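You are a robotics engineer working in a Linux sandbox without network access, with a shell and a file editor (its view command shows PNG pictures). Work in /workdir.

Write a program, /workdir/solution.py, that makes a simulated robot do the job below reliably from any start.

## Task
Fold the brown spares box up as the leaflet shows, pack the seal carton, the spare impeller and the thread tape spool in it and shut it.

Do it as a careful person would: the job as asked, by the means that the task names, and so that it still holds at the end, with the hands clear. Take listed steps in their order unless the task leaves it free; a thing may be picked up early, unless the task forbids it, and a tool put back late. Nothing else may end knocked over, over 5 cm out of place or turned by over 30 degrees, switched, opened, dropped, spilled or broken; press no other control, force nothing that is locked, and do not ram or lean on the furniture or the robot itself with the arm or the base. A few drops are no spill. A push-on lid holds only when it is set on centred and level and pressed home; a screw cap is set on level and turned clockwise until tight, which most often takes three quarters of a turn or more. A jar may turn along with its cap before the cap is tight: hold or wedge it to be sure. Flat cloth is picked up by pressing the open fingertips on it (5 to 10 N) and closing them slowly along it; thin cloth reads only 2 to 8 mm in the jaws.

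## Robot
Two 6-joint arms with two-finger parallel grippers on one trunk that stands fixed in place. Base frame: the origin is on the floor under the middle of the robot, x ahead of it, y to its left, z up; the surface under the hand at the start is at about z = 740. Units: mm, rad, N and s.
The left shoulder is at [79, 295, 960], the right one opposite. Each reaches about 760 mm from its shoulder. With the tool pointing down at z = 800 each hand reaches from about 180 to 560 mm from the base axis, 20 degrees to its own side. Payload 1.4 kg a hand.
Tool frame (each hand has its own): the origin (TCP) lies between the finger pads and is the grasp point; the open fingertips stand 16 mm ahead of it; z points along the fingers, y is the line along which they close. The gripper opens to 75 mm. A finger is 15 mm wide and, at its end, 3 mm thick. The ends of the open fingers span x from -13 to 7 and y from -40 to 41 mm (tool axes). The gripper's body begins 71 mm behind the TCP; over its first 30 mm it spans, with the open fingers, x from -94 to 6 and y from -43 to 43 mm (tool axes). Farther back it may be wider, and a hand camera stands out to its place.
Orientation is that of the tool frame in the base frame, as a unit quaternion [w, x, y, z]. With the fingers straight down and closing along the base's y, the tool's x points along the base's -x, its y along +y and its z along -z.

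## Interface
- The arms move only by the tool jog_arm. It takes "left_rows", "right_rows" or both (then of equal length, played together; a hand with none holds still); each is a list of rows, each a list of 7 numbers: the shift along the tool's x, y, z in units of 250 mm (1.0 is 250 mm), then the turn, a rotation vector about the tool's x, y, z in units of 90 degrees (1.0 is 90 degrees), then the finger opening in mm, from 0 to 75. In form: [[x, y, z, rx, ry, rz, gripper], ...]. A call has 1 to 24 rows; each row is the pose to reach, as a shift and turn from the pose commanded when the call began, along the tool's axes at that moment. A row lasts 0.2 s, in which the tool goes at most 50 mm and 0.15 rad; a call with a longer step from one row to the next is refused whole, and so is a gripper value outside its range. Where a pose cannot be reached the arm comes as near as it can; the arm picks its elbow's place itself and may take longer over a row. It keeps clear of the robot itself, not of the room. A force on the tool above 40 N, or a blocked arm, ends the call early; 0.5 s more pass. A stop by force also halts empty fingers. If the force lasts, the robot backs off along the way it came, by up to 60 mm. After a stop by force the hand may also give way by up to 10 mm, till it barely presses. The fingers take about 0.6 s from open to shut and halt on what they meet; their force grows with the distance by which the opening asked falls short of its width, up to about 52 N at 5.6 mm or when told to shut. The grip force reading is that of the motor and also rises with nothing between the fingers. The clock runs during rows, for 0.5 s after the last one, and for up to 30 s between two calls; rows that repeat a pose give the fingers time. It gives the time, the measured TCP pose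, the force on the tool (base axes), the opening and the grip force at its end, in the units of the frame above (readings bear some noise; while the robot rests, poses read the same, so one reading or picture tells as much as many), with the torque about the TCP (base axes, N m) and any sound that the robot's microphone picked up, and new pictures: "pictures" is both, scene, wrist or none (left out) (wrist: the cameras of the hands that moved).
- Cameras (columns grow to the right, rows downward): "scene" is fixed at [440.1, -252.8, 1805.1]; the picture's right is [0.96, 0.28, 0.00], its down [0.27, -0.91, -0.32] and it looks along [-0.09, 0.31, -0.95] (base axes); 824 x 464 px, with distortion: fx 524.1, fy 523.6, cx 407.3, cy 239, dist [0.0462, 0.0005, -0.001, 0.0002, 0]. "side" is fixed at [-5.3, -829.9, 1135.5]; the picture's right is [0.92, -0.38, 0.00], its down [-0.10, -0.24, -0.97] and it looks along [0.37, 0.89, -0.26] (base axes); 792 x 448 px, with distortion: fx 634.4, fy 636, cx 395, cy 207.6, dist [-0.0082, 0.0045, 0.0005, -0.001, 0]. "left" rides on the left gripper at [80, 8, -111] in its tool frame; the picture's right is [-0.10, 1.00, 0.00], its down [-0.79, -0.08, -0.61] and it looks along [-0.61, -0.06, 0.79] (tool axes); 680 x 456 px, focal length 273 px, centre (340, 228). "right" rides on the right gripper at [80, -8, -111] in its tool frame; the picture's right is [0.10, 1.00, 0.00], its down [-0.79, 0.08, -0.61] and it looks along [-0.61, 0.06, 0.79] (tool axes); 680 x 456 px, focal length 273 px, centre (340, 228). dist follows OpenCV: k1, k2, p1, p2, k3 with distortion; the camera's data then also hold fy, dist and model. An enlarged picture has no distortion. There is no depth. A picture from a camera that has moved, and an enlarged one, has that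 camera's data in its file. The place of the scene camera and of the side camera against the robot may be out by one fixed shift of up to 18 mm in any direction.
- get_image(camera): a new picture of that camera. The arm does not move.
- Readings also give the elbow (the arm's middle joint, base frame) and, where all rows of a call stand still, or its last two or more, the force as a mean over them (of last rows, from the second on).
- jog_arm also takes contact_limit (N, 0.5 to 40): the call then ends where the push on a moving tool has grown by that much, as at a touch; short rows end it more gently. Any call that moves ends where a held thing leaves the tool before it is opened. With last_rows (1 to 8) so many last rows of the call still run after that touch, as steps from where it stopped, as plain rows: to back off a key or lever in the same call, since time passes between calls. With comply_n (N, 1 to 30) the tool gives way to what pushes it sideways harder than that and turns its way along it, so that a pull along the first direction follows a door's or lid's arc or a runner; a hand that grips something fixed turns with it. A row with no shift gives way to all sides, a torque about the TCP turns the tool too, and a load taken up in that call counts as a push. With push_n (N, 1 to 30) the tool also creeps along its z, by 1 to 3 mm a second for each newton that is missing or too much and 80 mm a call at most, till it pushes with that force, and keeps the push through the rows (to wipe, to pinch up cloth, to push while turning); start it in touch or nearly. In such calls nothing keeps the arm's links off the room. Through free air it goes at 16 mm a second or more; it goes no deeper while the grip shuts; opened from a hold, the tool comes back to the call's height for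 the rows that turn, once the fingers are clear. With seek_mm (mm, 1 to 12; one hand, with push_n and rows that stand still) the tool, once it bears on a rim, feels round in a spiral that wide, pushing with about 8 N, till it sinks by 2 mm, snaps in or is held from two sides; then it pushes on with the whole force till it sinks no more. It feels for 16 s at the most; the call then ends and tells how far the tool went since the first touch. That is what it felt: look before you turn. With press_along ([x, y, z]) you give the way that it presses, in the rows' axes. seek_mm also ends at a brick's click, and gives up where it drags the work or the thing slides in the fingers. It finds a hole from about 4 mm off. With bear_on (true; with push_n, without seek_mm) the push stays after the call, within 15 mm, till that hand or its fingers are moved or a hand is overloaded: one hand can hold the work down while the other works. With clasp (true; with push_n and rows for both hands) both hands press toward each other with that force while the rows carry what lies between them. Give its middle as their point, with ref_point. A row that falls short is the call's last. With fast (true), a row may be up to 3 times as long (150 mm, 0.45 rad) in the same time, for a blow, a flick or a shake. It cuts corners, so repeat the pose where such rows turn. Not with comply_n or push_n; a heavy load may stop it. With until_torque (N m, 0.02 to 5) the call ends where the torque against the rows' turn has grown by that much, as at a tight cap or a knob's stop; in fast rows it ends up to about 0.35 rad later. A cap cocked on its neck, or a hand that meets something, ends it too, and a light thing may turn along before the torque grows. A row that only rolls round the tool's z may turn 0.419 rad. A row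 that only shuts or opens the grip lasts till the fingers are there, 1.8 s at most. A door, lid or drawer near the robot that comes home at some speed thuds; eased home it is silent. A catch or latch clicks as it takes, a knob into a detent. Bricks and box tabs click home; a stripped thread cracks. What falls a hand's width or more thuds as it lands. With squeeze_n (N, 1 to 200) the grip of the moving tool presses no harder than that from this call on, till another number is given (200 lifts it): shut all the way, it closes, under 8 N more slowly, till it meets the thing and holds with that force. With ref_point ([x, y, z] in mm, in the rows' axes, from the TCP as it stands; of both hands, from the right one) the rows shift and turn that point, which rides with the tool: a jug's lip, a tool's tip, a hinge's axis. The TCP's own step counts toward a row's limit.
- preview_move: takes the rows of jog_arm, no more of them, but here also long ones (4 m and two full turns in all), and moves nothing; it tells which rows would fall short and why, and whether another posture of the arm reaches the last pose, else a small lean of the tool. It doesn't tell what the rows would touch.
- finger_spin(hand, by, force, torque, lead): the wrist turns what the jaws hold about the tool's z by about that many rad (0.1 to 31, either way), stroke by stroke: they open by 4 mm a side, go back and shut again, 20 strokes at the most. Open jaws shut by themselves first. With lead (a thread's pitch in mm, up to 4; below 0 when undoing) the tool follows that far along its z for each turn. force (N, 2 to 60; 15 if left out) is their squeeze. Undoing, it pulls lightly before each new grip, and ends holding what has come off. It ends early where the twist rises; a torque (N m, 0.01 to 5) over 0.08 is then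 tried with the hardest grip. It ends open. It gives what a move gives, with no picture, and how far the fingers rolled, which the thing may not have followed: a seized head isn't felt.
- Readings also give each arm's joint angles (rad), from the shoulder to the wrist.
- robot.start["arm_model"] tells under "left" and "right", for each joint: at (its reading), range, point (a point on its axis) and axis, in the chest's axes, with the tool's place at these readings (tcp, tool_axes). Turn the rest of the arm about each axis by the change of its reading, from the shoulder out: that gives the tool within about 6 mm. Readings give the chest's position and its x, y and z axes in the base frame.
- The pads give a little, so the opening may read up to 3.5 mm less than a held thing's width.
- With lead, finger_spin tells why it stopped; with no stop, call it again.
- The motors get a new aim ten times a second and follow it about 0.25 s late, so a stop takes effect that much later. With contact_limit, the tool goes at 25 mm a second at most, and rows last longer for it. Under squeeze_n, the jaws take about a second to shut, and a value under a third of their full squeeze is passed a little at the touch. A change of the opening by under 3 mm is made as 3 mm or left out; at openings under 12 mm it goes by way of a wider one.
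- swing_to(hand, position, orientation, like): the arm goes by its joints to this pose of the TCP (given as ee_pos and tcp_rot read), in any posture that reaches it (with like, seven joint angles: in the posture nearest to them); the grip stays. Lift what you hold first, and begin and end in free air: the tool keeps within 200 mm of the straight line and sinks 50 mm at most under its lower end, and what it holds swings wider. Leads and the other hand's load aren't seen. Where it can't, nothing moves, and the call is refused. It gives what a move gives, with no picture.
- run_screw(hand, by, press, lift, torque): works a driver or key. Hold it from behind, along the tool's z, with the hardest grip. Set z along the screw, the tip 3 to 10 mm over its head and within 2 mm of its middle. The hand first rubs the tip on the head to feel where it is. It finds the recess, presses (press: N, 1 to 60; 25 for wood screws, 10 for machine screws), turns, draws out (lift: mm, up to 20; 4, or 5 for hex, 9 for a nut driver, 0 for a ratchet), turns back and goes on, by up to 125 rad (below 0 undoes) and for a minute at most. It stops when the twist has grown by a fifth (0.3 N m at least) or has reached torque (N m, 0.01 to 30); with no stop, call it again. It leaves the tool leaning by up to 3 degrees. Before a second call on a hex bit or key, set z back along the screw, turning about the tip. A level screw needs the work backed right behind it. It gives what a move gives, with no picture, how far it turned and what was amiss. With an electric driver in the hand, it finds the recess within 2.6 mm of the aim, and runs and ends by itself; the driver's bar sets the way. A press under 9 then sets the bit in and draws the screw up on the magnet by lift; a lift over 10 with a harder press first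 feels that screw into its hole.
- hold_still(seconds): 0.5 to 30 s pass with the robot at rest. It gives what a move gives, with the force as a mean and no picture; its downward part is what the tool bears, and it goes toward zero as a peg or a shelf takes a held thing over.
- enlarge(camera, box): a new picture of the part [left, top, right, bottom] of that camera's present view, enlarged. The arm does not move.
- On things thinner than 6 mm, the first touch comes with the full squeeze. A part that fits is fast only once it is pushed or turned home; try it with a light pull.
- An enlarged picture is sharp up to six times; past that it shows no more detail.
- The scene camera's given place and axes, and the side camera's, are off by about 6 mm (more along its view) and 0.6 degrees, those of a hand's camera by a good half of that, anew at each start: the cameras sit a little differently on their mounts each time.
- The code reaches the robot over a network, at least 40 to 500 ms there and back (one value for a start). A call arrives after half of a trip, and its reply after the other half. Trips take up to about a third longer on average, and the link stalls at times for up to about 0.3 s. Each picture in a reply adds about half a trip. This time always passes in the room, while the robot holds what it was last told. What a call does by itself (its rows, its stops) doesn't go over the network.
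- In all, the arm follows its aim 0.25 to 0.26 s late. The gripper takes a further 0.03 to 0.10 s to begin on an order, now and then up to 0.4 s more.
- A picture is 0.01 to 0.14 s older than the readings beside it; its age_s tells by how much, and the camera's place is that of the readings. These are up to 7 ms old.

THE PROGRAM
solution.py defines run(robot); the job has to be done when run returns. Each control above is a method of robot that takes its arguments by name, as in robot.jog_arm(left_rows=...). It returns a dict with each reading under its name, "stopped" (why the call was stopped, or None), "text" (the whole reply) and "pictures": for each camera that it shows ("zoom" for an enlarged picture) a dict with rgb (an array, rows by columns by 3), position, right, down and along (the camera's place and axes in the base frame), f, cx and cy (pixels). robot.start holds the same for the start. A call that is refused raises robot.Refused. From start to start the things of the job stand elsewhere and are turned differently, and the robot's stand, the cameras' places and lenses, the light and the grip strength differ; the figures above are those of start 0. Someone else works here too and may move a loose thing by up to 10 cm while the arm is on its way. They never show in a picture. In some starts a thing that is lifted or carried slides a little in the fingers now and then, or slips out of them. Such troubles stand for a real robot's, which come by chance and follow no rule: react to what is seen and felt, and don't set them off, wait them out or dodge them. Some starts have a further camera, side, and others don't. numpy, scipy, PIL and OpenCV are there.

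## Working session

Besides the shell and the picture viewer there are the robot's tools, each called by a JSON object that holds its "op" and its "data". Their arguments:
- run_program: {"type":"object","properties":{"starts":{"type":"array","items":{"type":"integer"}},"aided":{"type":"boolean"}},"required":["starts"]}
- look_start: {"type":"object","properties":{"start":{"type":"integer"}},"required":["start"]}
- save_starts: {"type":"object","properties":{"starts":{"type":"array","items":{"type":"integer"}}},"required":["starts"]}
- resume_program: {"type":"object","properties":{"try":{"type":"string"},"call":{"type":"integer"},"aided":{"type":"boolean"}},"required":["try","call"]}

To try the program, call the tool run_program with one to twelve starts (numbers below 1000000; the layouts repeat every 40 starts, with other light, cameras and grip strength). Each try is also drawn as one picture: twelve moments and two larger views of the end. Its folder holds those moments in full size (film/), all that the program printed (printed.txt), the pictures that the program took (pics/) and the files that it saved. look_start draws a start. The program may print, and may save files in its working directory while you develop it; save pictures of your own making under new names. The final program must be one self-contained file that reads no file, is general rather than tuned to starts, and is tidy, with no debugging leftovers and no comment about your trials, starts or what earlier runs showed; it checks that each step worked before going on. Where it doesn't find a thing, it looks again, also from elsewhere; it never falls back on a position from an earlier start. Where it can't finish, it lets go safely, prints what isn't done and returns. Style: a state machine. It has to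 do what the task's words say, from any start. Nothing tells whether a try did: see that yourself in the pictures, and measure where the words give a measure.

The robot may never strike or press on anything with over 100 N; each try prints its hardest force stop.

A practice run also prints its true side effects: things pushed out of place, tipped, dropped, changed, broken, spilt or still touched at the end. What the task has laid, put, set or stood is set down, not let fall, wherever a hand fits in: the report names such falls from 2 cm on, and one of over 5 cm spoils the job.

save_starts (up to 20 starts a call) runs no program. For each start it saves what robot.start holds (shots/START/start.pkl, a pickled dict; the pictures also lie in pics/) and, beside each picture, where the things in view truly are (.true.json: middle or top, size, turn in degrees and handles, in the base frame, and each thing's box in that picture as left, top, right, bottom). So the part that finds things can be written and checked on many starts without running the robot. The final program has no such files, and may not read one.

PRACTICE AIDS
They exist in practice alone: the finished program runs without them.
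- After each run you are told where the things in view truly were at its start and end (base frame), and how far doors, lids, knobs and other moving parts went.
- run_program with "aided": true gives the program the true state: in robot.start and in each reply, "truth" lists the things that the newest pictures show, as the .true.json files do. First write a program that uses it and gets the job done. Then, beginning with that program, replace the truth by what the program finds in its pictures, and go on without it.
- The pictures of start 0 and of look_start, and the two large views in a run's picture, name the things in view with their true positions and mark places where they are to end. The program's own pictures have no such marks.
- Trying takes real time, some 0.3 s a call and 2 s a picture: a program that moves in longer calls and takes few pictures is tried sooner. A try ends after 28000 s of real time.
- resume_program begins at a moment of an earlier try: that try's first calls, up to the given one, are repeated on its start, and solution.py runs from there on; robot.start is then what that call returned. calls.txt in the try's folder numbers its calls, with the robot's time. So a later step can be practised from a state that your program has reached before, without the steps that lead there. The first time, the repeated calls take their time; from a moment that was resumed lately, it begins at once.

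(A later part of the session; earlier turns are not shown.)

```bash
cd /workdir && sed -n 1120,1432p job.py
```

```text
    def roll(self):
        hand, way, hold = self.prepare([Roll(side, lean) for side in (1, -1) for lean in (0, 10)], holds(100, 150))
        self.rig.park(hand)
        self.hold(other(hand), hold)
        if self.belief.angles()['T'] < 35 and self.belief.angles()['F'] < 12:
            self.raise_wall(hand, way)
        if self.belief.angles()['T'] < 35 and self.belief.angles()['F'] > 12:
            self.break_top(hand, way)
        if self.belief.angles()['T'] > 35 and self.belief.angles()['F'] < 75:
            self.tuck(hand, way)
        if self.belief.angles()['F'] > 75 and not self.rig.clicks:
            self.approach(hand, way.pose(-3.5, 80, 0), 75)
            self.rig.move(hand, self.leg(way.pose(-3.5, 9, 0), grip=36, step=10))
            self.clamp(hand, way)
        self.let_go(other(hand), hold)

    def grasp_wall(self, hand, way):
        self.approach(hand, way.pose(45), way.GAP)
        self.rig.move(hand, self.leg(way.pose(), step=10), dict(grip=0, rows=5))
        if not 6 < self.rig.arms[hand].gap < 14:
            raise Trouble('the front wall is not between the fingers')
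        self.rig.move(hand, self.leg(way.pose(), force=-5 * Z))
        self.belief.box_nudged(4, 2)

    def release_wall(self, hand, way):
        self.rig.move(hand, dict(force=0 * Z), dict(grip=26, rows=4), self.leg(way.pose(32), step=12))

    def lift_lid(self):
        rig, angles = self.rig, self.belief.angles()
        hand, way, hold = self.prepare([Lift(name, angles, flip, lean) for name in ('LW', 'RW') for flip in (1, -1)
                                        for lean in (-35, -20, 0, 20, 35)], wall_grasps())
        self.rig.park(hand)
        self.grasp_wall(other(hand), hold)
        self.approach(hand, way.pose(40), way.GAP)
        way.angles, rest = self.belief.angles(), springs_back_to(way.TOP)
        rig.move(hand, self.leg(way.pose(), step=10), dict(grip=0, rows=5))
        if not self.has_card(hand):
            raise Trouble('the wing is not between the fingers')
        rig.move(hand, *[self.leg(way.pose(B=a, lid=0)) for a in between(way.angles['B'], way.TOP, 4)])
        self.rig.dwell(10)
        self.note(' lifted', hand=hand, truth=True)
        rig.move(hand, *[self.leg(way.pose(B=a, lid=0)) for a in between(way.TOP, rest, 4)])
        rig.move(hand, dict(grip=24, rows=4), self.leg(way.pose(40, B=rest)), dict(grip=75, rows=2))
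        self.release_wall(other(hand), hold)
        self.measure(hand, B=rest, lid=0)

    def push_lid(self, hand, way, path):
        """Gives how far the fingertips end from where they should, in the box frame."""
        Rb = self.belief.box()[0]
        for a, b in zip(path, path[1:]):
            steps = np.linspace(a, b, int(np.abs(np.subtract(b, a) / [5, 5, 5, 7]).max()) + 2)[1:]
            self.rig.move(hand, *[self.leg(way.at(*k), grip=k[3], force=Rb @ way.push(*k), point=way.rear * k[3] / 2 * Y) for k in steps])
            self.note(' lid', b, self.miss(hand, way.at(*b)), hand=hand, truth=True)
        return self.miss(hand, way.at(*path[-1]))

    def push_lid_upright(self):
        """One hand holds the front wall while the other pushes the back wall and the lid up against the ears."""
        rig, angles = self.rig, self.belief.angles()
        ways = [Shut(angles, side, lean, u) for side in (1, -1) for u in (-25, 0, 25) for lean in (-12, 0, 12, 25)]
        hand, way, hold = self.prepare(ways, wall_grasps())
        rig.park(hand)
        self.grasp_wall(other(hand), hold)
        self.approach(hand, way.at(*way.start, 70), 75)
        angles = self.belief.angles()
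        start = np.array([angles['B'], angles['lid'], -35, 75])
        rig.move(hand, self.leg(way.at(*start - [3, 0, 0, 0]), step=10))
        if self.push_lid(hand, way, [start, *way.RAISE])[1] > 6:
            raise Trouble('something keeps the lid from coming upright')
        rig.dwell(5)
        return hand, way, hold

    def raise_back_wall(self):
        hand, way, hold = self.push_lid_upright()
        rest = (44, 0, -35, 75)
        self.push_lid(hand, way, [*way.RAISE[::-1], rest])
        self.rig.move(hand, self.leg(way.at(*rest, 70), force=0 * Z, step=10))
        self.release_wall(other(hand), hold)
        self.measure(hand, B=48, lid=0)

    def lower(self, hand, way):
        """Lowers a part into the box in stages, and takes it out again if the hand comes to rest on a wall."""
        self.rig.move(hand, self.leg(way.pose(way.ABOVE - 6)))
        for up in (45, 28, 5):
            self.rig.move(hand, self.leg(way.pose(up), step=6), dict())
            if self.miss(hand, way.pose(up))[2] > (9 if up > 5 else 20):
                self.rig.move(hand, self.leg(way.pose(way.ABOVE), step=8))
                raise Trouble('something keeps the hand from coming down into the box')
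            if up > 5:
                self.rig.settle(hand, 1.5)
            self.note('  lower', up, self.miss(hand, way.pose(up)))

    def pack(self, part):
        rig, scout, carrier = self.rig, self.scout, self.carrier

        def takes(hand, lean):
            return carrier.takes(hand, part, part.place, [lean], carrier.trees(hand, part))

        others = [packed.points(packed.spot)[:, :2] for packed in scout.parts if packed.spot is not None]
        hands = {lean: [hand for hand in HANDS if takes(hand, lean)] for lean in (0, 15, 24)}
        ways = [Put(part, direction, lean, hands[lean], others) for lean in hands if hands[lean]
                for direction in range(0, 360, 15 if part.is_round else 180)]
        ways = [way for way in ways if way.fits]
        if not ways:
            return carrier.make_handy(part)
        hand, way, _ = self.prepare(ways)
        place, take = part.place, next(iter(takes(hand, way.take.lean)), None)
        if take is None:
            return None
        carrier.pick(hand, part, take)
        try:
            self.approach(hand, way.pose(way.ABOVE), 0)
            carrier.still_holds(hand, part)
            self.lower(hand, way)
        except Trouble:
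            carrier.still_holds(hand, part)
            carrier.set_down(hand, part, take, place)
            raise
        rig.move(hand, self.leg(way.pose(4, way.final), step=3))
        rig.settle(hand, 2)
        rig.move(hand, self.leg(way.pose(-1, way.final), step=3))
        self.note(' put', part.name, way.final, hand=hand, truth=True)
        carrier.release(hand, way.gap, way.ABOVE)
        self.belief.box_nudged(2, 1)
        rig.move(hand, dict(grip=75, rows=2))
        R, t = self.belief.box()
        scout.put_down(part, (R @ way.final + t) * [1, 1, 0] + self.belief.x[Belief.BOX][2] * Z, way.final)
        if part not in scout.spot_parts(rig.glance(hand)):
            scout.put_down(part, None)
        self.note(' packed', part.name, part.spot, truth=True)

    def shut(self):
        rig = self.rig
        hand, way, hold = self.push_lid_upright()
        path = way.CLOSE.copy()
        too_high = self.push_lid(hand, way, path[:4])[2]        # then the jaws lie nearer to the crease and have to shut further
        path[4:7, 3] = np.clip(path[3, 3] - 1.3 * too_high - 2 * self.planner.failures(hand, way), 22, path[3, 3])
        ahead = self.push_lid(hand, way, path[3:5])[1]
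        self.release_wall(other(hand), hold)
        rig.park(other(hand))
        if self.push_lid(hand, way, path[4:6])[1] > ahead + 7:
            self.tight = ['L', 'R']
            self.push_lid(hand, way, path[5:1:-1])
            raise Trouble('a wing does not go in')
        if self.push_lid(hand, way, path[5:7])[2] > 6:
            self.push_lid(hand, way, path[6:3:-1])
            raise Trouble('the flap does not go in')
        self.push_lid(hand, way, path[6:9])
        self.press_lid(hand, way)

    def press_lid(self, hand, way):
        """Holds the lid down for a while, so that its creases take a set."""
        rig, down = self.rig, way.CLOSE[-1]
        self.push_lid(hand, way, way.CLOSE[-2:])
        rig.move(hand, self.leg(way.at(*down), force=-8 * Z))
        rig.dwell(15)
        self.note(' pressed', hand=hand, truth=True)
        rig.move(hand, dict(force=0 * Z, rows=3), self.leg(way.at(*down, 12), step=2), self.leg(way.at(*down, 70), grip=75, step=6))
        self.measure(hand, 3, way.outcomes[-3:-1], **way.SHUT)

    def shut_fully(self):
        hand, way, _ = self.prepare([PressShut(self.belief.angles(), side, lean, 0) for side in (1, -1) for lean in (-12, 0, 12, 25)])
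        self.approach(hand, way.at(*way.CLOSE[-2], 50), 75)
        self.press_lid(hand, way)


# ---------------------------------------------------------------- the state machine

class State(Enum):
    SURVEY = 'finding the blank and the parts'
    SIDES = 'standing the sides up'
    BACK_EARS = 'turning the back ears in'
    FRONT_EARS = 'turning the front ears in'
    FRONT_WALL = 'rolling the front wall over the ears'
    WINGS = 'folding the wings and the flap'
    BACK_WALL = 'raising the back wall'
    PACK = 'packing the parts'
    SHUT = 'shutting the lid'
    RECOVER = 'letting go and looking anew'
    DONE = 'done'


class Job:
    """Each state checks whether its step is done and passes on, or else has a go at it and stays."""

    GOES = 20       # in any one state

    def __init__(self, robot):
        self.rig = Rig(robot)
        self.belief, self.scout = self.rig.belief, Scout(self.rig)
        self.folder = Folder(self.rig, self.scout)
        self.state = self.interrupted = State.SURVEY
        self.goes = Counter()

    @property
    def troubles(self):
        """What a step may raise; a picture that makes no sense may also upset the reckoning."""
        return Trouble, self.rig.robot.Refused, ArithmeticError, LookupError, ValueError, cv2.error

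    def run(self):
        while self.state is not State.DONE:
            self.goes[self.state] += 1
            if self.goes[self.state] > self.GOES * (2 if self.state is State.RECOVER else 1):
                return self.give_up()
            try:
                self.state = getattr(self, self.state.name.lower())()
            except self.troubles as trouble:
                print(f'While {self.state.value}: {trouble}.')
                if self.state is not State.RECOVER:
                    self.interrupted = self.state
                    self.folder.planner.note_failure()
                self.state = State.RECOVER
        print('The box is folded, packed and shut.')

    def short_of(self, **angles):
        return [name for name, angle in angles.items() if self.belief.angles()[name] < angle]

    def survey(self):
        self.scout.survey()
        return State.SIDES

    def sides(self):
        names = self.short_of(L=83, R=83)
        if not names:
            return State.BACK_EARS
        self.folder.stand(names)
        return State.SIDES

    def back_ears(self):
        names = self.short_of(LB=76, RB=76)
        if not names:
            return State.FRONT_EARS
        self.folder.turn_an_ear(names)
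        return State.BACK_EARS

    def front_ears(self):
        names = self.short_of(LF=76, RF=76)
        if not names:
            return State.FRONT_WALL
        if len(names) == 2 and self.short_of(I=13):     # later the ears would be in the hand's way
            self.folder.lift_inner_wall()
        else:
            self.folder.turn_an_ear(names)
        return State.FRONT_EARS

    def front_wall(self):
        if self.rig.clicks and not self.short_of(F=82):
            self.belief.expect(.5, **Roll.LOCKED, L=89.7, R=89.7, LF=89.6, RF=89.6)
            return State.WINGS
        self.folder.roll()
        return State.FRONT_WALL

    def wings(self):
        names = self.short_of(LW=82, RW=82, flap=62)
        if not names:
            return State.BACK_WALL
        self.folder.stand(names)
        return State.WINGS

    def back_wall(self):
        if self.short_of(B=14):
            self.folder.lift_lid()
        elif self.short_of(B=36):
            self.folder.raise_back_wall()
        else:
            return State.PACK
        return State.BACK_WALL

    def pack(self):
        for part in self.scout.parts:
            self.scout.locate(part)
            if part.spot is None:
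                self.folder.pack(part)
                return State.PACK
        self.scout.count_packed()
        return State.PACK if any(part.spot is None for part in self.scout.parts) else State.SHUT

    def shut(self):
        if self.folder.tight:
            self.folder.ease_out(self.folder.tight.pop())
            return State.SHUT
        if self.short_of(B=78, lid=74):
            self.folder.shut()
            return State.SHUT
        if self.short_of(B=83, lid=88):
            self.folder.shut_fully()
            return State.SHUT
        for hand in HANDS:
            self.rig.park(hand)
        return State.DONE

    def let_go(self):
        last = self.rig.last_moved
        for hand in (last, other(last)):
            self.rig.back_off(hand)
        for hand in (last, other(last)):
            self.rig.park(hand)

    def recover(self):
        self.let_go()
        if self.interrupted is not State.SURVEY:
            self.scout.look_round(self.folder.outcomes)
        return self.interrupted

    def give_up(self):
        with suppress(*self.troubles):
            self.let_go()
        steps = list(State)[:-2]
        first = steps.index(self.interrupted if self.state is State.RECOVER else self.state)
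        print('Not done:', '; '.join(state.value for state in steps[first:]))


def run(robot):
    Job(robot).run()
```

```bash
cd /workdir && sed -n 1,470p core.py
```

```text
import re
from contextlib import suppress
from itertools import product

import cv2
import numpy as np
from scipy.ndimage import map_coordinates
from scipy.spatial import cKDTree
from scipy.spatial.transform import Rotation

HANDS = ('left', 'right')
BENCH = 740.0
SHELF_FRONT, SHELF_END, SHELF_BOTTOM, SHELF_TOP = 158, 420, 815, 869        # of the robot's trunk
X, Y, Z = np.eye(3)
rad = np.radians
deg = np.degrees  # dev


class Trouble(Exception):
    """A step did not go as planned."""


# ---------------------------------------------------------------- geometry

def unit(v):
    return np.asarray(v, float) / np.linalg.norm(v)


def turn(axis, angle):
    """Rotation about a unit axis by an angle in radians."""
    x, y, z = axis
    c, s = np.cos(angle), np.sin(angle)
    k = 1 - c
    return np.array([[c + x * x * k, x * y * k - z * s, x * z * k + y * s],
                     [y * x * k + z * s, c + y * y * k, y * z * k - x * s],
                     [z * x * k - y * s, z * y * k + x * s, c + z * z * k]])


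def exp_rot(v):
    angle = np.linalg.norm(v)
    return turn(v / angle, angle) if angle > 1e-12 else np.eye(3)


def log_rot(R):
    return cv2.Rodrigues(R)[0].ravel() if np.trace(R) < 2.999 else np.array(
        [R[2, 1] - R[1, 2], R[0, 2] - R[2, 0], R[1, 0] - R[0, 1]]) / 2


def from_quat(q):
    return Rotation.from_quat([*q[1:], q[0]]).as_matrix()


def upright(camera_side, lean=0.0):
    """Fingers down, the hand camera toward camera_side, the hand leaning that way by lean degrees."""
    x = unit(camera_side)
    return turn(np.cross(Z, x), rad(lean)) @ np.array([x, np.cross(x, Z), -Z]).T


def fill(outline, step):
    """Points that cover a polygon and its edges."""
    P = np.array(outline, 'f4')
    grid = np.mgrid[P[:, 0].min():P[:, 0].max():step, P[:, 1].min():P[:, 1].max():step].reshape(2, -1).T
    inside = [p for p in grid if cv2.pointPolygonTest(P, (float(p[0]), float(p[1])), False) > 0]
    rim = [a + (b - a) * t for a, b in zip(P, np.roll(P, -1, 0))
           for t in np.linspace(0, 1, int(np.linalg.norm(b - a) / step) + 2)[1:]]
    return np.array(inside + rim, float)


def shell(low, high, step=10):
    """Points on the faces of a cuboid."""
    axes = [np.linspace(a, b, int((b - a) / step) + 2) for a, b in zip(low, high)]
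    grid = np.stack(np.meshgrid(*axes), -1).reshape(-1, 3)
    return grid[((grid == low) | (grid == high)).any(1)]


def outline_of(points, step=None):
    """The points that stand out when seen from above; with a step, the outermost one of each strip."""
    if step is None:
        return points[cv2.convexHull(points[:, :2].astype('f4'), returnPoints=False).ravel()]
    strips = [(points[points[:, 1 - k] // step == strip], k) for k in (0, 1) for strip in np.unique(points[:, 1 - k] // step)]
    return np.array([strip[end(strip[:, k])] for strip, k in strips for end in (np.argmin, np.argmax)])


# ---------------------------------------------------------------- the box
# Box frame: u to the right, v toward the lid, w up from the bench under the middle of the base.

def both_halves(half):
    return half + [(-u, v) for u, v in half[::-1]]


def flipped(outline, su, sv=1):
    return [(su * u, sv * v) for u, v in outline]


SIDE = [(86.5, -63), (141.2, -63), (141.2, 63), (86.5, 63)]
EAR = [(89.5, 63), (139, 63), (139, 103), (129, 122.5), (89.5, 122.5)]
WING = [(82, 127.5), (92, 129.8), (99.2, 134.8), (110.3, 146.7), (128, 178.3), (128, 218.4), (82, 236.4)]
PANELS = {  # name: parent, a point of the crease, direction away from the crease, outline when flat
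    'base': (None, None, None, both_halves([(86.5, -66.5), (86.5, 66.5)])),
    'R': ('base', (86.5, 0), (1, 0), SIDE),
    'L': ('base', (-86.5, 0), (-1, 0), flipped(SIDE, -1)),
    'RB': ('R', (115, 63), (0, 1), EAR),
    'RF': ('R', (115, -63), (0, -1), flipped(EAR, 1, -1)),
    'LB': ('L', (-115, 63), (0, 1), flipped(EAR, -1)),
    'LF': ('L', (-115, -63), (0, -1), flipped(EAR, -1, -1)),
    'F': ('base', (0, -66.5), (0, -1), both_halves([(86.5, -66.5), (86.5, -121.5)])),
    'T': ('F', (0, -121.5), (0, -1), both_halves([(84, -121.5), (82, -128.4)])),
    'I': ('T', (0, -128.4), (0, -1),
          both_halves([(82.5, -128.4), (80, -181), (66, -181), (66, -184), (29, -184), (29, -181)])),
    'B': ('base', (0, 66.5), (0, 1), both_halves([(86, 66.5), (86, 121.6)])),
    'lid': ('B', (0, 121.6), (0, 1), both_halves([(82, 121.6), (82, 244.5)])),
    'flap': ('lid', (0, 244.5), (0, 1), both_halves([(75.8, 244.5), (64.3, 290.6)])),
    'RW': ('lid', (82, 198), (1, 0), WING),
    'LW': ('lid', (-82, 198), (-1, 0), flipped(WING, -1)),
}
NAMES = list(PANELS)
CARD = 3.0


def panel_poses(angles):
    """Rotation and shift of every panel in the box frame for crease angles in degrees."""
    poses = {'base': (np.eye(3), np.zeros(3))}
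    for name in NAMES[1:]:
        parent, point, out, _ = PANELS[name]
        R = turn((out[1], -out[0], 0), rad(angles.get(name, 0)))
        point = np.array([*point, CARD / 2])
        R0, t0 = poses[parent]
        poses[name] = R0 @ R, R0 @ (point - R @ point) + t0
    return poses


def rim_samples(outline, step=5):
    """Points along an outline with their outward normals."""
    P = np.array(outline, float)
    Q = np.roll(P, -1, 0)
    sense = np.sign(np.sum(P[:, 0] * Q[:, 1] - P[:, 1] * Q[:, 0]))
    rows = []
    for a, b in zip(P, Q):
        length = np.linalg.norm(b - a)
        d = (b - a) / length
        if length > 6:
            rows += [[*(a + d * t), sense * d[1], -sense * d[0]]
                     for t in np.linspace(3, length - 3, int(length / step) + 1)]
    return rows


def panel_map():
    """Which panel covers each millimetre of the flat blank."""
    labels = np.zeros((600, 600), 'u1')
    for i, name in enumerate(NAMES):
        cv2.fillPoly(labels, [np.round((np.array(PANELS[name][3]) + 300) * 8).astype('i4')], i + 1, shift=3)
    return labels


RIM = np.array([[i, *row] for i, name in enumerate(NAMES) for row in rim_samples(PANELS[name][3])])
FACES = {name: np.insert(fill(PANELS[name][3], 5), 2, CARD / 2, axis=1) for name in NAMES}
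LABELS = panel_map()


def panel_points(angles, names=NAMES):
    return np.vstack([FACES[name] @ R.T + t for name, (R, t) in panel_poses(angles).items() if name in names])


def first_hit(poses, eye, rays):
    """Index of the first panel that each ray meets, or -1; all in the box frame."""
    depth, which = np.full(len(rays), np.inf), np.full(len(rays), -1)
    for i, (R, t) in enumerate(poses.values()):
        e, d = R.T @ (eye - t), rays @ R
        ends = np.clip((np.array([[0], [CARD]]) - e[2]) / (d[:, 2] + 1e-12), 0, 6)
        s = np.linspace(*ends, 7)
        cell = np.clip(e[:2] + s[..., None] * d[:, :2] + 300.5, 0, 599).astype(int)
        s = np.where((LABELS[cell[..., 1], cell[..., 0]] == i + 1) & (ends[0] != ends[1]), s, np.inf).min(0)
        which[s < depth], depth = i, np.minimum(s, depth)
    return which


# ---------------------------------------------------------------- the arms

TIP = 16.0                                                    # the fingertips ahead of the TCP
STIFFNESS = np.array([80, 80, 80, 10, 10, 10.])               # N m / rad
FRICTION = np.array([4.3, 10.4, 7.9, 7.4, 7, 6.7]) * 1e-3     # rad that a moving joint trails
BACKLASH = np.array([2.5, 0.8, 0, 0, 0, 0]) * 1e-3            # rad that a link trails its motor
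FLEX = np.array([1.2, 1.8, 0.8, 4, 4, 4]) * 1e-3              # rad / N m between motor and link
JOINTS = [0, 1, 3, 4, 5, 6]
LINKS = (34, 36, 30, 38)                                      # radii of the links from the wrist to the upper arm
KEPT_CLEAR = (44, 64, 60, 60)                                 # and what the robot keeps clear round them

FINGER = fill([(6, 16), (-5, 16), (-47, -27), (-67, -39), (-95, -47), (-95, -54), (6, -54)], 6)
FINGER_THICKNESS = np.interp(-FINGER[:, 1], [-16, 10, 53], [2, 7, 23])
HAND_BODY = np.vstack([
    shell([-95, -42, -85], [8, 42, -54], 14), shell([75, -22, -133], [103, 22, -103], 14),
    shell([-20, -8, -128], [75, 8, -114], 16),
    [(-43 + 30 * np.cos(a), 30 * np.sin(a), z) for a in np.arange(0, 6.2, .52) for z in range(-150, -84, 16)]])
BALL = np.array([[np.sqrt(1 - z * z) * np.cos(2.4 * i), np.sqrt(1 - z * z) * np.sin(2.4 * i), z]
                 for i, z in enumerate(np.linspace(-.96, .96, 24))])


def other(hand):
    return HANDS[hand == 'left']


def hand_points(gap):
    """The hand's surface in the tool frame."""
    fingers = [np.c_[FINGER[:, 0], side * (gap / 2 + k * FINGER_THICKNESS), FINGER[:, 1]]
               for side in (-1, 1) for k in (0, 1)]
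    return np.vstack(fingers + [HAND_BODY])


def trunk_distance(points):
    """How far points lie from the robot's trunk and its shelf."""
    x, z = points[..., 0], points[..., 2]
    shelf = np.hypot(np.maximum(x - SHELF_FRONT, 0), z - np.clip(z, SHELF_BOTTOM, SHELF_TOP))
    return np.minimum(shelf, np.where(z < SHELF_BOTTOM + 5, x - 70, 99))


class Chain:
    """Kinematics of one arm."""

    def __init__(self, start, hand):
        model, chest = start['arm_model'][hand], np.array(start['chest position'])
        self.q0 = np.array(model['at'])[JOINTS]
        self.low, self.high = np.array(model['range'])[JOINTS].T
        self.points = np.array(model['point'])[JOINTS] + chest
        self.axes = [unit(a) for a in np.array(model['axis'])[JOINTS]]
        self.p0 = np.array(model['tcp']) + chest
        self.R0 = Rotation.from_matrix(np.array(model['tool_axes']).T).as_matrix()
        p, _, points, axes = self.links(np.array([0, 0, 0, 0, np.pi / 2, 0]))      # the arm stretched straight up
        self.foot, self.sign = points[0], np.sign(axes[0, 2])
        self.shoulder, self.upper, self.fore = np.diff(points[:4, 2] + 1j * points[:4, 0])
        self.wrist_length = points[4, 2] - points[3, 2]
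        self.hand_length = np.array([p[0] - points[5, 0], 0, p[2] + TIP - points[4, 2]])

    def links(self, q):
        """The TCP's place and orientation, and the joints' places and axes."""
        R, t, points, axes = np.eye(3), np.zeros(3), [], []
        for point, axis, angle in zip(self.points, self.axes, q - self.q0):
            points.append(R @ point + t)
            axes.append(R @ axis)
            R = R @ turn(axis, angle)
            t = points[-1] - R @ point
        return R @ self.p0 + t, R @ self.R0, np.array(points), np.array(axes)

    def tip(self, q):
        p, R = self.links(q)[:2]
        return p + TIP * R[:, 2], R

    def inverse(self, tip, R, offsets=0):
        """Joint angles that put the fingertips there, and how far they stay from their limits; takes stacks, too."""
        x, z = R[..., 0], R[..., 2]
        wrist = tip - R @ self.hand_length - self.foot
        heading = np.arctan2(wrist[..., 1], wrist[..., 0])
        ahead = np.stack([np.cos(heading), np.sin(heading), 0 * heading], -1)
        normal = np.cross(Z, ahead)
        pitch = np.arctan2((z * ahead).sum(-1), z[..., 2]) % (2 * np.pi)
        fifth = np.cross(normal, z)
        roll = np.arctan2((x * np.cross(z, fifth)).sum(-1), (x * fifth).sum(-1))
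        end = wrist[..., 2] + 1j * (wrist * ahead).sum(-1) - self.shoulder - self.wrist_length * np.exp(1j * pitch)
        upper, fore = abs(self.upper), abs(self.fore)
        cosine = (abs(end) ** 2 - upper ** 2 - fore ** 2) / (2 * upper * fore)
        elbow = np.arccos(np.clip(cosine, -1, 1)) - np.angle(self.fore / self.upper)
        lift = np.angle(end / (self.upper + self.fore * np.exp(1j * elbow)))
        side = np.arcsin(np.clip((z * normal).sum(-1), -1, 1))
        q = np.stack([self.sign * heading, lift, elbow, pitch - lift - elbow,
                      np.pi / 2 - self.sign * side, self.sign * roll], -1)
        room = np.minimum(q - offsets - self.low, self.high - q + offsets) * [1.5, 1.5, 1.5, 1.5, 1.5, 2.5]
        return q, np.minimum(room.min(-1), 2 * (0.995 - abs(cosine)))

    def solve(self, tip, R, margin=0.0, offsets=0):
        q, room = self.inverse(tip, R, offsets)
        return q if room > margin else None

    def torques(self, q, force, at):
        """Joint torques of gravity, and those that make the point `at` push with `force`."""
        p, R, points, axes = self.links(q)
        centres = np.vstack([(points[1:5] + points[2:6]) / 2, p + R @ [-30, 0, -100]])
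        weights = 9.81 * np.array([1.4, 1.0, .45, .4, .9])
        gravity = [0] + [-np.cross(axes[j], weights[j - 1:] @ (centres[j - 1:] - points[j]))[2] for j in range(1, 6)]
        return np.array(gravity) / 1000, np.cross(axes, at - points) @ force / 1000

    def surface(self, q, gap, radii=LINKS[:3]):
        """Points on the hand and on the links behind it."""
        p, R, points, _ = self.links(q)
        out = [hand_points(gap) @ R.T + p]
        for a, b, radius in zip(points[::-1], points[-2::-1], radii):
            out += [a + (b - a) * t + radius * BALL for t in np.linspace(0, 1, int(np.linalg.norm(b - a) / 30) + 2)]
        return np.vstack(out)


class Arm:
    """What one arm was last told and what it reads."""

    def __init__(self, start, hand):
        self.hand, self.chain = hand, Chain(start, hand)
        self.sense = np.zeros(6)        # the way in which each joint last moved
        self.trim = np.zeros(6)         # what it was found to stay short of its command, beyond its friction
        self.eased = 1                  # the share of the force asked for that its joints bear
        self.load = None                # points on the part that it carries, in the tool frame
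        self.read(start)
        self.rest()

    def read(self, reply):
        self.q = np.array(reply[self.hand + '_joint angles'])[JOINTS]
        self.pose = np.array(reply[self.hand + '_ee_pos']), from_quat(reply[self.hand + '_tcp_rot'])
        self.gap = reply[self.hand + '_finger_gap']
        self.squeeze = reply[self.hand + '_gripper_force']  # dev
        self.felt = np.array(reply[self.hand + '_wrist_force'])
        self.moment = np.array(reply[self.hand + '_moment'])

    def rest(self):
        """The command is about the pose that was read, as at the start and after a stop."""
        self.command, self.exact, self.grip = self.pose, False, self.gap if self.load is None else 0
        self.aim, self.force = None, np.zeros(3)

    def bend(self, q, force, at):
        """What the links turn beyond their motors, and what the motors give way to the force."""
        gravity, load = self.chain.torques(q, force, at)
        return FLEX * (gravity - [0, 8, -5, -1, 0, 0] - load) - BACKLASH * self.sense, load / STIFFNESS


# ---------------------------------------------------------------- pictures

class View:
    """One picture with its camera's data."""

    BY_SHELF = 2    # in the map of what is hidden; all else that hides is 1

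    def __init__(self, picture, camera):
        self.camera, self.rgb = camera, picture['rgb']
        axes = np.array([picture['right'], picture['down'], picture['along']], float)
        self.axes, self.place = Rotation.from_matrix(axes).as_matrix(), np.array(picture['position'], float)
        self.focal = np.array([picture['f'], picture.get('fy', picture['f'])])
        self.centre = np.array([picture['cx'], picture['cy']]) - 0.5
        self.lens = picture.get('dist')
        smooth = cv2.GaussianBlur(self.rgb.astype('f4'), (0, 0), 0.8)
        smooth *= self.white_balance(smooth)
        self.brown = smooth[..., 0] - smooth[..., 2]
        tint = np.log(smooth + 6)
        self.red, self.light, self.blue = tint[..., 0] - tint[..., 1], tint[..., 1], tint[..., 2] - tint[..., 1]
        self.card = np.where(self.red < .45, np.clip((self.red - self.blue - .26) / .08, -1, 1), -1)
        self.hidden = np.zeros(self.rgb.shape[:2], 'u1')

    def white_balance(self, rgb):
        """The gains that make the gripper, or in the scene picture the trunk's shelf, as grey as they are."""
        height, width = rgb.shape[:2]
        grey = rgb[int(.78 * height):int(.95 * height), int(.35 * width):int(.65 * width)].reshape(-1, 3)
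        if self.camera not in HANDS:
            shelf = np.mgrid[0:130:4, -300:300:4, SHELF_TOP:SHELF_TOP + 1].reshape(3, -1).T
            u, v = self.pixels(shelf, self.place, self.axes).astype(int).T
            shown = (u >= 0) & (u < width) & (v >= 0) & (v < height)
            grey = rgb[v[shown], u[shown]]
        return np.median((grey[:, 1:2] + 1) / (grey + 1), 0) * (1.01, 1, 1.015) if len(grey) > 100 else 1

    def pixels(self, points, place, axes):
        d = (points - place) @ axes.T
        ab = d[..., :2] / np.maximum(d[..., 2:], 1)
        if self.lens is not None:
            k, r2, a, b = self.lens, (ab ** 2).sum(-1, keepdims=True), ab[..., :1], ab[..., 1:]
            ab = ab * (1 + k[0] * r2 + k[1] * r2 * r2) + np.concatenate(
                [2 * k[2] * a * b + k[3] * (r2 + 2 * a * a), k[2] * (r2 + 2 * b * b) + 2 * k[3] * a * b], -1)
        return ab * self.focal + self.centre

    def hide(self, points, place, axes, radius):
        """Marks what balls about these points cover."""
        depth = (points - place) @ axes[2]
        near = depth > 20
        for (u, v), d in zip(self.pixels(points[near], place, axes).clip(-9e3, 9e3), depth[near]):
            cv2.circle(self.hidden, (int(u), int(v)), int(self.focal[0] * radius / d) + 2, 1, -1)

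    def hide_hull(self, points, place, axes):
        hull = cv2.convexHull(self.pixels(points, place, axes).clip(-3e3, 3e3).astype('i4'))
        cv2.fillConvexPoly(self.hidden, hull, 1)
        cv2.polylines(self.hidden, [hull], True, 1, 12)

    def hide_shelf(self, place, axes):
        """Marks what the shelf of the robot's trunk covers."""
        pixels = np.moveaxis(np.indices(self.hidden.shape)[::-1], 0, -1)
        for height in (SHELF_BOTTOM, SHELF_TOP):
            if place[2] > height:
                spots = self.on_plane(pixels, height, place, axes)
                self.hidden[(spots[..., 0] < SHELF_FRONT) & (abs(spots[..., 1]) < SHELF_END)] = self.BY_SHELF

    def on_plane(self, pixels, height, place, axes):
        """Where the rays through these pixels meet a level plane."""
        ab = (np.asarray(pixels, float) - self.centre) / self.focal
        if self.lens is not None:
            bulge = self.lens[0] * (ab ** 2).sum(-1, keepdims=True)
            ab = ab / (1 + bulge / (1 + 2 * bulge))
        rays = ab @ axes[:2] + axes[2]
        return place + rays * (height - place[2]) / np.minimum(rays[..., 2:], -1e-3)

    def match(self, evidence, inside, outside, near, reach, steps, place, axes):
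        """The x, y and yaw within reach of `near` at which points inside and outside a thing best suit the evidence."""
        evidence = np.pad(np.where(self.hidden, 0, evidence), 1)
        points, signs = np.vstack([inside, outside]), np.r_[np.ones(len(inside)), -np.ones(len(outside))]
        for step in steps:
            grid = np.meshgrid(*[np.arange(-r, r + 1, step) for r in reach[:2]], 0)
            shifts = np.stack(grid, -1).reshape(-1, 1, 3) + [*near[:2], BENCH]
            yaws, scores = near[2] + np.arange(-reach[2], reach[2] + 1e-3, step / 150), []
            for yaw in yaws:
                pixels = self.pixels(points @ turn(Z, yaw).T + shifts, place, axes)
                u, v = np.clip(pixels + 1.5, 0, np.array(evidence.shape[::-1]) - 1).astype(int).T
                scores.append(signs @ evidence[v, u] / len(signs))
            i, j = np.unravel_index(np.argmax(scores), np.shape(scores))
            near, reach = np.array([*shifts[j, 0, :2], yaws[i]]), (step, step, step / 150)
        return near

    def seek(self, pixels, normals, reach):
        """How far along each normal the card ends, and how sharply."""
        steps = np.arange(-reach - 2, reach + 3)
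        where = (pixels[:, None] + steps[None, :, None] * normals[:, None]).transpose(2, 0, 1)[::-1]
        along = (normals * [1, -1]).T[:, :, None]
        brown = np.mean([map_coordinates(self.brown, where + k * along, order=1, mode='nearest') for k in (-4, -2, 0, 2, 4)], 0)
        fall = brown[:, :-2] - brown[:, 2:]
        fall[map_coordinates(self.hidden, where, order=0, mode='nearest')[:, 1:-1] > 0] = 0
        beyond = np.mean([map_coordinates(self.card, where + k * normals.T[::-1, :, None], order=1, mode='nearest') for k in (3, 5, 7)], 0)
        steps = steps[1:-1]
        best = (fall * np.interp(beyond[:, 1:-1], [0, .9], [1, .2]) * np.exp(-.35 * (steps / reach) ** 2))[:, 1:-1].argmax(1) + 1
        a, b, c = (fall[np.arange(len(fall)), best + k] for k in (-1, 0, 1))
        return steps[best] + np.clip(.5 * (a - c) / np.minimum(a - 2 * b + c, -1e-6), -.5, .5), b

    def card_ends(self, pixels, steps):
        """Whether the tint is that of card one step before each pixel and is not one step beyond."""
        before, beyond = (map_coordinates(self.card, (pixels + k * steps).T[::-1], order=1, mode='nearest') for k in (-1, 1))
        return (before > .3) & (beyond < -.3)

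    def finger_apex(self, near):
        """The end of the dark finger that is expected at this pixel, or None."""
        x, y = int(near[0]) - 25, int(near[1]) - 20
        patch = cv2.GaussianBlur(self.rgb[y:y + 60, x:x + 50].astype('f4'), (0, 0), .6)
        patch = cv2.resize(patch, None, fx=4, fy=4, interpolation=cv2.INTER_CUBIC).max(2)
        dark, bright = np.percentile(patch[-40:], 15), np.percentile(patch[:60], 30)
        mask = cv2.morphologyEx((patch < (dark + bright) / 2).astype('u1'), cv2.MORPH_OPEN, np.ones((7, 7)))
        count, labels, stats, _ = cv2.connectedComponentsWithStats(mask)
        if count < 2 or bright < 1.5 * dark:
            return None
        rows, columns = np.nonzero(labels == 1 + np.argmax(stats[1:, 4]))
        top = rows.min()
        if top < 6:
            return None
        return np.array([x + (columns[rows < top + 8].mean() + .5) / 4 - 1, y + (top + .5) / 4 - 1])


class Belief:
    """A Kalman filter for the joints' offsets, the cameras' mounts, the box's place and its creases' angles."""

    OFFSET = {'left': slice(0, 6), 'right': slice(6, 12)}
    PLAY = {'left': slice(12, 18), 'right': slice(18, 24)}
    MOUNT = {'left': slice(24, 30), 'right': slice(30, 36), 'scene': slice(36, 42)}
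    BOX = slice(42, 45)
    CREASE = {name: 45 + i for i, name in enumerate(NAMES[1:])}
    AT_FIRST = np.r_[rad([1.2, 1.2, 1.2, 2.2, 2, 2.2] * 2), [1e-4] * 12, [3, 3, 4.5, .007, .007, .007] * 2,
                     12, 12, 14, [.011] * 3, 300, 300, 3, [.1] * 14]
    SLACK = np.r_[[.008] * 12, [0] * 12, [1.5, 1.5, 1.5, .004, .004, .004] * 3, 4, 4, .015, [2] * 14]    # for doubt in the model
    CREEP = np.r_[[0] * 45, [.5] * 14]
    APEXES = np.array([[5.7, -39.55, 16.5], [5.7, 39.55, 16.5]])

    def __init__(self):
        self.x, self.P = np.zeros(59), np.diag(self.AT_FIRST ** 2)

    def forget(self):
        self.renew(slice(None), 0, self.AT_FIRST)

    def doubt_calibration(self):
        self.P = self.P + np.diag(self.AT_FIRST * (np.arange(59) < self.BOX.start) / 2) ** 2

    def renew(self, index, value, spread):
        """Forgets what was known about some entries."""
        self.x[index] = value
        self.P[index, :] = 0
        self.P[:, index] = 0
```

```bash
cd /workdir && ls runs | tail -25; ls runs/104_start176 runs/104_start176/film; ls runs/104_start176/pics | head -20; cat leaf.py | head -30; cat stub.py jd.py dev.py dry.py; df -h /workdir | tail -1; nproc
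```

```text
101_start148
101_start152
101_start155
101_start156
102_start120
103_start160
103_start165
103_start166
103_start167
103_start169
103_start170
103_start171
103_start172
103_start173
103_start174
104_start176
104_start181
104_start182
104_start184
104_start186
104_start187
104_start189
104_start190
104_start191
104_start193
runs/104_start176:
calls.txt
film
film.png
pics
printed.txt
solution.py

runs/104_start176/film:
00_0s.png
01_74s.png
02_262s.png
03_499s.png
04_703s.png
05_909s.png
06_1231s.png
07_1385s.png
08_1571s.png
09_1733s.png
10_1904s.png
11_2082s.png
000_left.json
000_left.png
000_right.json
000_right.png
000_scene.json
000_scene.png
000_side.json
000_side.png
007_scene.json
007_scene.png
010_left.json
010_left.png
015_right.json
015_right.png
019_scene.json
019_scene.png
020_scene.json
020_scene.png
023_left.json
023_left.png
"""leaf.py <run_start>: when did the leaflet shift in the scene pictures?"""
import sys,glob,json,cv2,numpy as np
from core import *
d=glob.glob('runs/'+sys.argv[1])[0]; c=np.array([float(x) for x in sys.argv[2:5]])
fs=sorted(glob.glob(d+'/pics/*_scene.png'),key=lambda f:int(f.split('/')[-1].split('_')[0]))
j=json.load(open(fs[0][:-4]+'.json')); print({k:v for k,v in j.items() if k in('position','f','fx')})
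r=(c-np.array(j['position']))@np.array([j['right'],j['down'],j['along']]).T; f=j.get('f',j.get('fx')); u,v=int(j['cx']+f*r[0]/r[2]),int(j['cy']+f*r[1]/r[2])
ref=None
for fn in fs:
    g=cv2.imread(fn,0).astype('f4')[max(v-40,0):v+40,max(u-40,0):u+40]
    if ref is None: ref=g
    s,q=cv2.phaseCorrelate(ref.copy(),g.copy(),cv2.createHanningWindow(g.shape[::-1],cv2.CV_32F))
    print(fn.split('/')[-1][:-10],np.round(s,1),round(q,1),end=' | ')
import sys; sys.path.insert(0,'/workdir')
from jd import *
def run(robot):
    J,d=start(robot); J.GOES=10
    go(J)
import sys; sys.path.insert(0,'/workdir')
from dev import *
import job,time
from job import *
def hook(J,d):
    def note(*a,hand=None,truth=False):
        if a==('SAVE',):
            if DUMP[0]: d.save(); print('SAVE',J.rig.robot.n)
            return
        t=' '.join(str(round(x,2) if isinstance(x,float) else x) for x in a)
        d.say(t,hand) if truth and d.aided else print(t)
    Folder.note=Carrier.note=staticmethod(note)
def start(robot,name=None,aided=True,dump=True):
    """name: pickle file of a saved Job"""
    DUMP[0]=dump and type(robot).__name__!='Fake'
    if name is None: J=Job(Count(robot)); extra=None
    else:
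        J,n,extra=pickle.load(open(name if '/' in name else glob.glob(f'/workdir/runs/{name[:3]}_start{name.split("_")[1]}/s{name.split("_")[2]}.pkl')[0],'rb')); J.rig.robot=Count(robot,n)
        if type(robot).__name__=='Fake':
            for h,a in J.rig.arms.items(): robot.cmd[h]=a.command; robot.q[h]=a.q; robot.g[h]=a.gap
    for k in('chosen','failed','barred'): J.folder.planner.__dict__.setdefault(k,[])
    d=Dev(J.rig,aided and 'truth' in robot.start); hook(J,d)
    if extra: d.ang={**extra[0],**d.ang}; d.th={**extra[1],**d.th}; d.said=extra[2]
    def save():
        r=J.rig; rob=r.robot; r.robot=None; r.reply={k:v for k,v in r.reply.items() if k!='pictures'}; p=J.folder.planner; keep=p.field,p.things; p.field=p.things=p.grid=None
        pickle.dump((J,rob.n,(d.ang,d.th,d.said)),open(f's{rob.n}.pkl','wb')); r.robot=rob; p.field,p.things=keep
    for st in State:
        def wrap(fn,st=st):
            def g(self):
                b=self.belief.x[Belief.BOX]; print(f'== {st.name} call {self.rig.robot.n} t={self.rig.reply["time"]:.0f} box ({b[0]:.0f},{b[1]:.0f},{deg(b[2]):.0f})')
                if DUMP[0]: self.goes[st]-=1; save(); self.goes[st]+=1
                if STOP[0] and STOP[0](self): raise Halt
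                try: return fn(self)
                except (ArithmeticError,LookupError,ValueError,cv2.error):
                    import traceback; print('CRASH',traceback.format_exc()); raise
            g.orig=fn; return g
        k=st.name.lower()
        if hasattr(Job,k): fn=getattr(Job,k); setattr(Job,k,wrap(getattr(fn,'orig',fn)))
    d.save=save
    return J,d
STOP=[None]
class Halt(Exception): pass
def go(J):
    if type(J.rig.robot.robot).__name__=='Fake':
        try: J.run()
        except Halt: print('halted')
        return
    import contextlib,traceback
    with open('log.txt','w',buffering=1) as f,contextlib.redirect_stdout(f):
        try: J.run()
        except Halt: print('halted')
        except Exception: print('CRASH',traceback.format_exc())
    L=open('log.txt').read().split('\n')
    print('\n'.join(l[:110] for l in L if l.startswith(('While','Not done','The box is','CRASH')))[-700:])
from core import *
import pickle,glob
np.set_printoptions(precision=1,suppress=True,linewidth=200)
SH={'left side':'L','right side':'R','front wall':'F','wall top':'T','inner wall':'I','back wall':'B','lid':'lid','lid flap':'flap','left front ear':'LF','right front ear':'RF','left back ear':'LB','right back ear':'RB','left lid wing':'LW','right lid wing':'RW'}
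def things(r):
    t=r['truth']; t=t['things'] if isinstance(t,dict) else t
    return {x['name']:x for x in t}
class Dev:
    """truth helpers"""
    def __init__(s,rig,aided=True): s.rig=rig; s.ang={}; s.said={}; s.n=0; s.th={}; s.cams={}; s.aided=aided
    def upd(s):
        for cam in('scene','side'):
            try: r=s.rig.robot.get_image(camera=cam)
            except Exception: continue
            s.cams[cam]=r['pictures'][cam]; d=things(r); s.th.update(d)
            for n,x in d.items():
                if 'now' in x and n[17:] in SH: s.ang[SH[n[17:]]]=round(x['now'],1)
    def loc(s,p): Rb,tb=s.rig.belief.box(); return Rb.T@(p-tb)
    def say(s,t,h=None,pic=None):
        s.upd(); Rb,tb=s.rig.belief.box()
        for n in('seal carton','spare impeller','thread tape spool'):
            if n in s.th and n in t: x=s.th[n]; t+=f" true {x['centre']} yaw {x['yaw']} tilt {x['tilt']} inbox {s.loc(np.array(x['centre']))}"
        ch={k:v for k,v in s.ang.items() if abs(v-s.said.get(k,0))>.9}; s.said.update(ch); b=s.th['brown spares box']; Rb=s.rig.belief.box()[0]
        a=s.rig.arms.get(h); snd=[l for l in s.rig.reply['text'].split('\n') if 'sound' in l or 'heard' in l]
        print(t,ch,[int(x) for x in b['centre'][:2]],b['yaw'],*(['tilt',b['tilt'],b['centre'][2]] if b['tilt'] else []),*([f"{s.loc(s.rig.tip(h)[0])} F{Rb.T@a.felt} g{a.gap}/{a.squeeze}"] if h else []),*([f'hold {s.rig.arms[other(h)].felt[2]}'] if h and s.rig.arms[other(h)].force.any() else []))
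        if pic: s.pic(*pic)
    def pic(s,at=(0,0,30),half=130,cam='side'):
        Rb,tb=s.rig.belief.box(); P=s.cams[cam]; d=Rb@np.array(at,float)+tb-P['position']; z=d@P['along']; u=P['cx']+P['f']*(d@P['right'])/z; v=P['cy']+P['f']*(d@P['down'])/z
        w=half*P['f']/z; H,W=P['rgb'].shape[:2]; hh=w*H/W; u=np.clip(u,w,W-w); v=np.clip(v,hh,H-hh)
        r=s.rig.robot.enlarge(camera=cam,box=[int(u-w),int(v-hh),int(u+w),int(v+hh)]); cv2.imwrite(f'e{s.n:02d}_{cam}.png',r['pictures']['zoom']['rgb'][...,::-1]); s.n+=1
    def fit(s,v=None):
        v=v or s.rig.last_view; im=np.clip(v.rgb[...,::-1]*(110/v.rgb.mean())**.7,0,255).astype('u1'); im[v.hidden>0]//=2
        if hasattr(v,'fit'):
            for u,g in zip(*v.fit[1:]): cv2.circle(im,tuple(u.round().astype(int).tolist()),1,(0,255,255) if g else (0,0,255),-1)
        cv2.imwrite(f'e{s.n:02d}_fit.png',im); s.n+=1
    def seed(s):
        b=s.th['brown spares box']; B=s.rig.belief; B.renew(B.BOX,[*b['centre'][:2],rad(b['yaw'])],[2,2,.01]); B.expect(.5,**s.ang)
        for n in('seal carton','spare impeller','thread tape spool'):
            if n in s.th: s.rig.obstacles[n]=shell([-28,-28,-12],[28,28,12])+s.th[n]['centre']
    def leaflet(s,c,yaw): P=shell([-210,-96,-133],[210,96,133],8); P=np.array([(x,-96+192*t,-133+266*t) for x in range(-210,211,14) for t in np.linspace(0,1,24)]); s.rig.obstacles['leaflet']=P@turn(Z,rad(yaw)).T+c
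    def save(s,name):
        r=s.rig; print('SAVE',name,'call',r.robot.n); rob=r.robot; r.robot=None; lv=r.__dict__.pop('last_view',None); rp=r.reply; r.reply={k:v for k,v in rp.items() if k!='pictures'}
        pickle.dump((r,rob.n,s.ang,s.th,s.said),open(f'/workdir/state/{name}.pkl','wb')); r.robot=rob; r.last_view=lv
class Count:
    def __init__(s,robot,n=0): s.robot=robot; s.n=n; s.start=robot.start; s.Refused=robot.Refused
    def __getattr__(s,k):
        f=getattr(s.robot,k)
        def g(**kw):
            s.n+=1; r=f(**kw)
            odd=[l for l in r.get('text','').split('\n') if l and not l.startswith(('left_','right_','chest','time','left joints','right joints','stops so far'))] if k not in('get_image','enlarge') and type(s.robot).__name__!='Fake' else []
            if odd: print('  #',s.n,' | '.join(odd)[:260])
            return r
        return g
_see=Belief.see_box; _n=[0]
def see_box(self,view,*a,**k):
    before=pickle.dumps(self); f=_see(self,view,*a,**k)
    if DUMP[0] and getattr(view,'dumped',0)==0:
        view.dumped=1; v=object.__new__(View); v.__dict__={k:x for k,x in view.__dict__.items() if k not in('brown','red','light','blue','card','fit')}
        if f<.9: pickle.dump((before,v,f),open(f'look{_n[0]:03d}{"" if f else "X"}.pkl','wb')); print(f'  (look{_n[0]:03d} {view.camera} {f:.2f})')
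        _n[0]+=1
    return f
DUMP=[False]; Belief.see_box=see_box
def load_look(fn):
    b,v,f=pickle.load(open(fn,'rb')); w=View(dict(rgb=v.rgb,right=v.axes[0],down=v.axes[1],along=v.axes[2],position=v.place,f=1,cx=0,cy=0),v.camera); w.__dict__.update(v.__dict__); b=pickle.loads(b); w.hide_shelf(*b.camera(w)); return b,w,f
def draw(v):
    im=np.clip(v.rgb[...,::-1]*(110/v.rgb.mean())**.7,0,255).astype('u1'); im[v.hidden>0]//=2
    if hasattr(v,'fit'):
        for u,g in zip(*v.fit[1:]): cv2.circle(im,tuple(u.round().astype(int).tolist()),1,(0,255,255) if g else (0,0,255),-1)
    return im

def remask(v,gap=None):
    pass

_settle=Rig.settle
def settle(self,hand,*a,**k):
    arm=self.arms[hand]; n=self.robot.n; e=lambda: self.tip(hand)[0]-arm.chain.tip(self.aim(hand))[0]
    e0=e(); _settle(self,hand,*a,**k)
    if DUMP[0] and np.linalg.norm(e())>1.6: print('  settle',e0,'->',e(),self.robot.n-n,'calls; trim',arm.trim*1e3)
Rig.settle=settle
"""python dry.py layout [v]: whole job with a fake robot (no vision, no physics)"""
import sys,pickle,json,runpy,os,io,contextlib,glob,time
from jd import *
class Fake:
    class Refused(Exception): pass
    def __init__(s,n):
        s.start=pickle.load(open(f'/workdir/shots/{n}/start.pkl','rb')); s.start['stopped']=None; s.T={}
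        for fn in glob.glob(f'/workdir/shots/{n}/pics/*.true.json'): s.T.update({t['name']:t for t in json.load(open(fn))['things']})
        s.k={h:Chain(s.start,h) for h in HANDS}; s.q={h:s.k[h].q0.copy() for h in s.k}; s.cmd={h:s.k[h].links(s.q[h])[:2] for h in s.k}; s.g={h:75 for h in s.k}; s.n=0; s.least=8; s.sq=200
    def rep(s):
        r=dict(s.start); s.n+=1; r['text']='heard: click, click'
        for h in s.k:
            p,R=s.k[h].links(s.q[h])[:2]; r[h+'_ee_pos']=p; r[h+'_tcp_rot']=np.roll(Rotation.from_matrix(R).as_quat(),1); r[h+'_joint angles']=np.insert(s.q[h],2,0); r[h+'_finger_gap']=s.g[h]
        return r
    def jog_arm(s,**k):
        for h in s.k:
            p0,R0=s.cmd[h]; prev=np.zeros(7)
            for r in k.get(h+'_rows',[]):
                r=np.array(r)
                assert np.linalg.norm(r[:3]-prev[:3])*250<50 and np.linalg.norm(log_rot(exp_rot(r[3:6]*np.pi/2)@exp_rot(prev[3:6]*np.pi/2).T))<.15, ('step',h,r-prev)
                prev=r; s.cmd[h]=p,R=(p0+R0@r[:3]*250,R0@exp_rot(r[3:6]*np.pi/2)); q=s.k[h].solve(p+16*R[:,2],R,-.03)
                if q is None: raise Trouble(f'FAKE reach {h} {p}')
                s.q[h]=q; s.sq=k.get('squeeze_n',getattr(s,'sq',200)) if 1 else 0; s.g[h]=max(r[6],s.least)+12*(s.__dict__['sq']<9.5)
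        return s.rep()
    def __getattr__(s,n): return lambda **k: s.rep()
def patch(F,n):
    Rig.glance=Rig.overview=lambda *a:None; Belief.explain=lambda *a:1; Folder.has_card=lambda *a:True; Rig.settle=Rig.touch_down=Scout.sight=lambda *a:None; Folder.lower=lambda s,h,w:s.rig.move(h,s.leg(w.pose(60)),s.leg(w.pose(5)))
    def survey(s):
        r=s.rig; b=F.T['brown spares box']; r.belief.x[Belief.BOX]=[*b['centre'][:2],rad(b['yaw'])]
        v=r.view(F.start['pictures']['scene'],'scene')
        for h in HANDS: r.park(h)
        s.map_bench(v); e,L=pickle.load(open('/workdir/state/env.pkl','rb'))[n]; s.bench[:,0]=e,e+620
        for p in s.parts: t=F.T[p.name]; s.put_down(p,np.array([*t['centre'][:2],rad(t['yaw']-90)]))
        for h in HANDS: list(islice(s.box_views(h),1)) or print('no viewpoint',h); r.park(h)
    Scout.survey=survey
    def spot(s,view):
        for p in s.parts:
            if p.spot is not None: p.place=np.zeros(3)
            if p.place is None and hasattr(p,'pulled'): s.put_down(p,p.pulled); del p.pulled
        return s.parts
    Scout.spot_parts=spot
    pick,rel,pull=getattr(Carrier,'_o',None) or (Carrier.pick,Carrier.release,Carrier.pull); Carrier._o=pick,rel,pull
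    def p2(s,h,part,take): F.least=np.ptp(part.corners@heading(take.direction+90)); pick(s,h,part,take)
    def r2(s,*a): F.least=8; rel(s,*a)
    def u2(s,part): part.pulled=part.place+80*unit([*(60,-300)-part.place[:2],0]); pull(s,part)
    Carrier.pick,Carrier.release,Carrier.pull=p2,r2,u2
def one(n,verbose=False):
    F=Fake(n); patch(F,n); f=io.StringIO(); t=time.time(); log=[]
    J,d=start(F,aided=False); J.GOES=8
    def note(*a,**k):
        if a[0]=='plan': log.append(a[2][0].split()[-1][:4]+"."+a[1][0]+str(a[2][2] if len(a[2])>2 else ""))
        if a[0]=='slide': log.append(f'>{"S" if a[2][0]=="hold" else ""}({a[3][0]:.0f},{a[3][1]:.0f},{a[4]%360:.0f})')
        if a[0] in('aside',' pulled'): log.append(a[0].strip().upper())
        print(*a)
    Folder.note=Carrier.note=staticmethod(note); STOP[0]=lambda J:J.state is State.RECOVER
    with contextlib.redirect_stdout(sys.stdout if verbose else f): go(J)
    return f"{n} {' '.join(log)} {[l for l in f.getvalue().splitlines() if l.startswith(('While','Not','no '))]} {F.n}c {time.time()-t:.0f}s"
if __name__=='__main__':
    if 'v' in sys.argv: print(one(int(sys.argv[1]),True))
    else:
        from multiprocessing import Pool
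        with Pool(2,maxtasksperchild=1) as p:
            for l in p.imap(one,map(int,sys.argv[1:])): print(l,flush=True)
/dev/vda        252G   17G   65G  21% /
2
```

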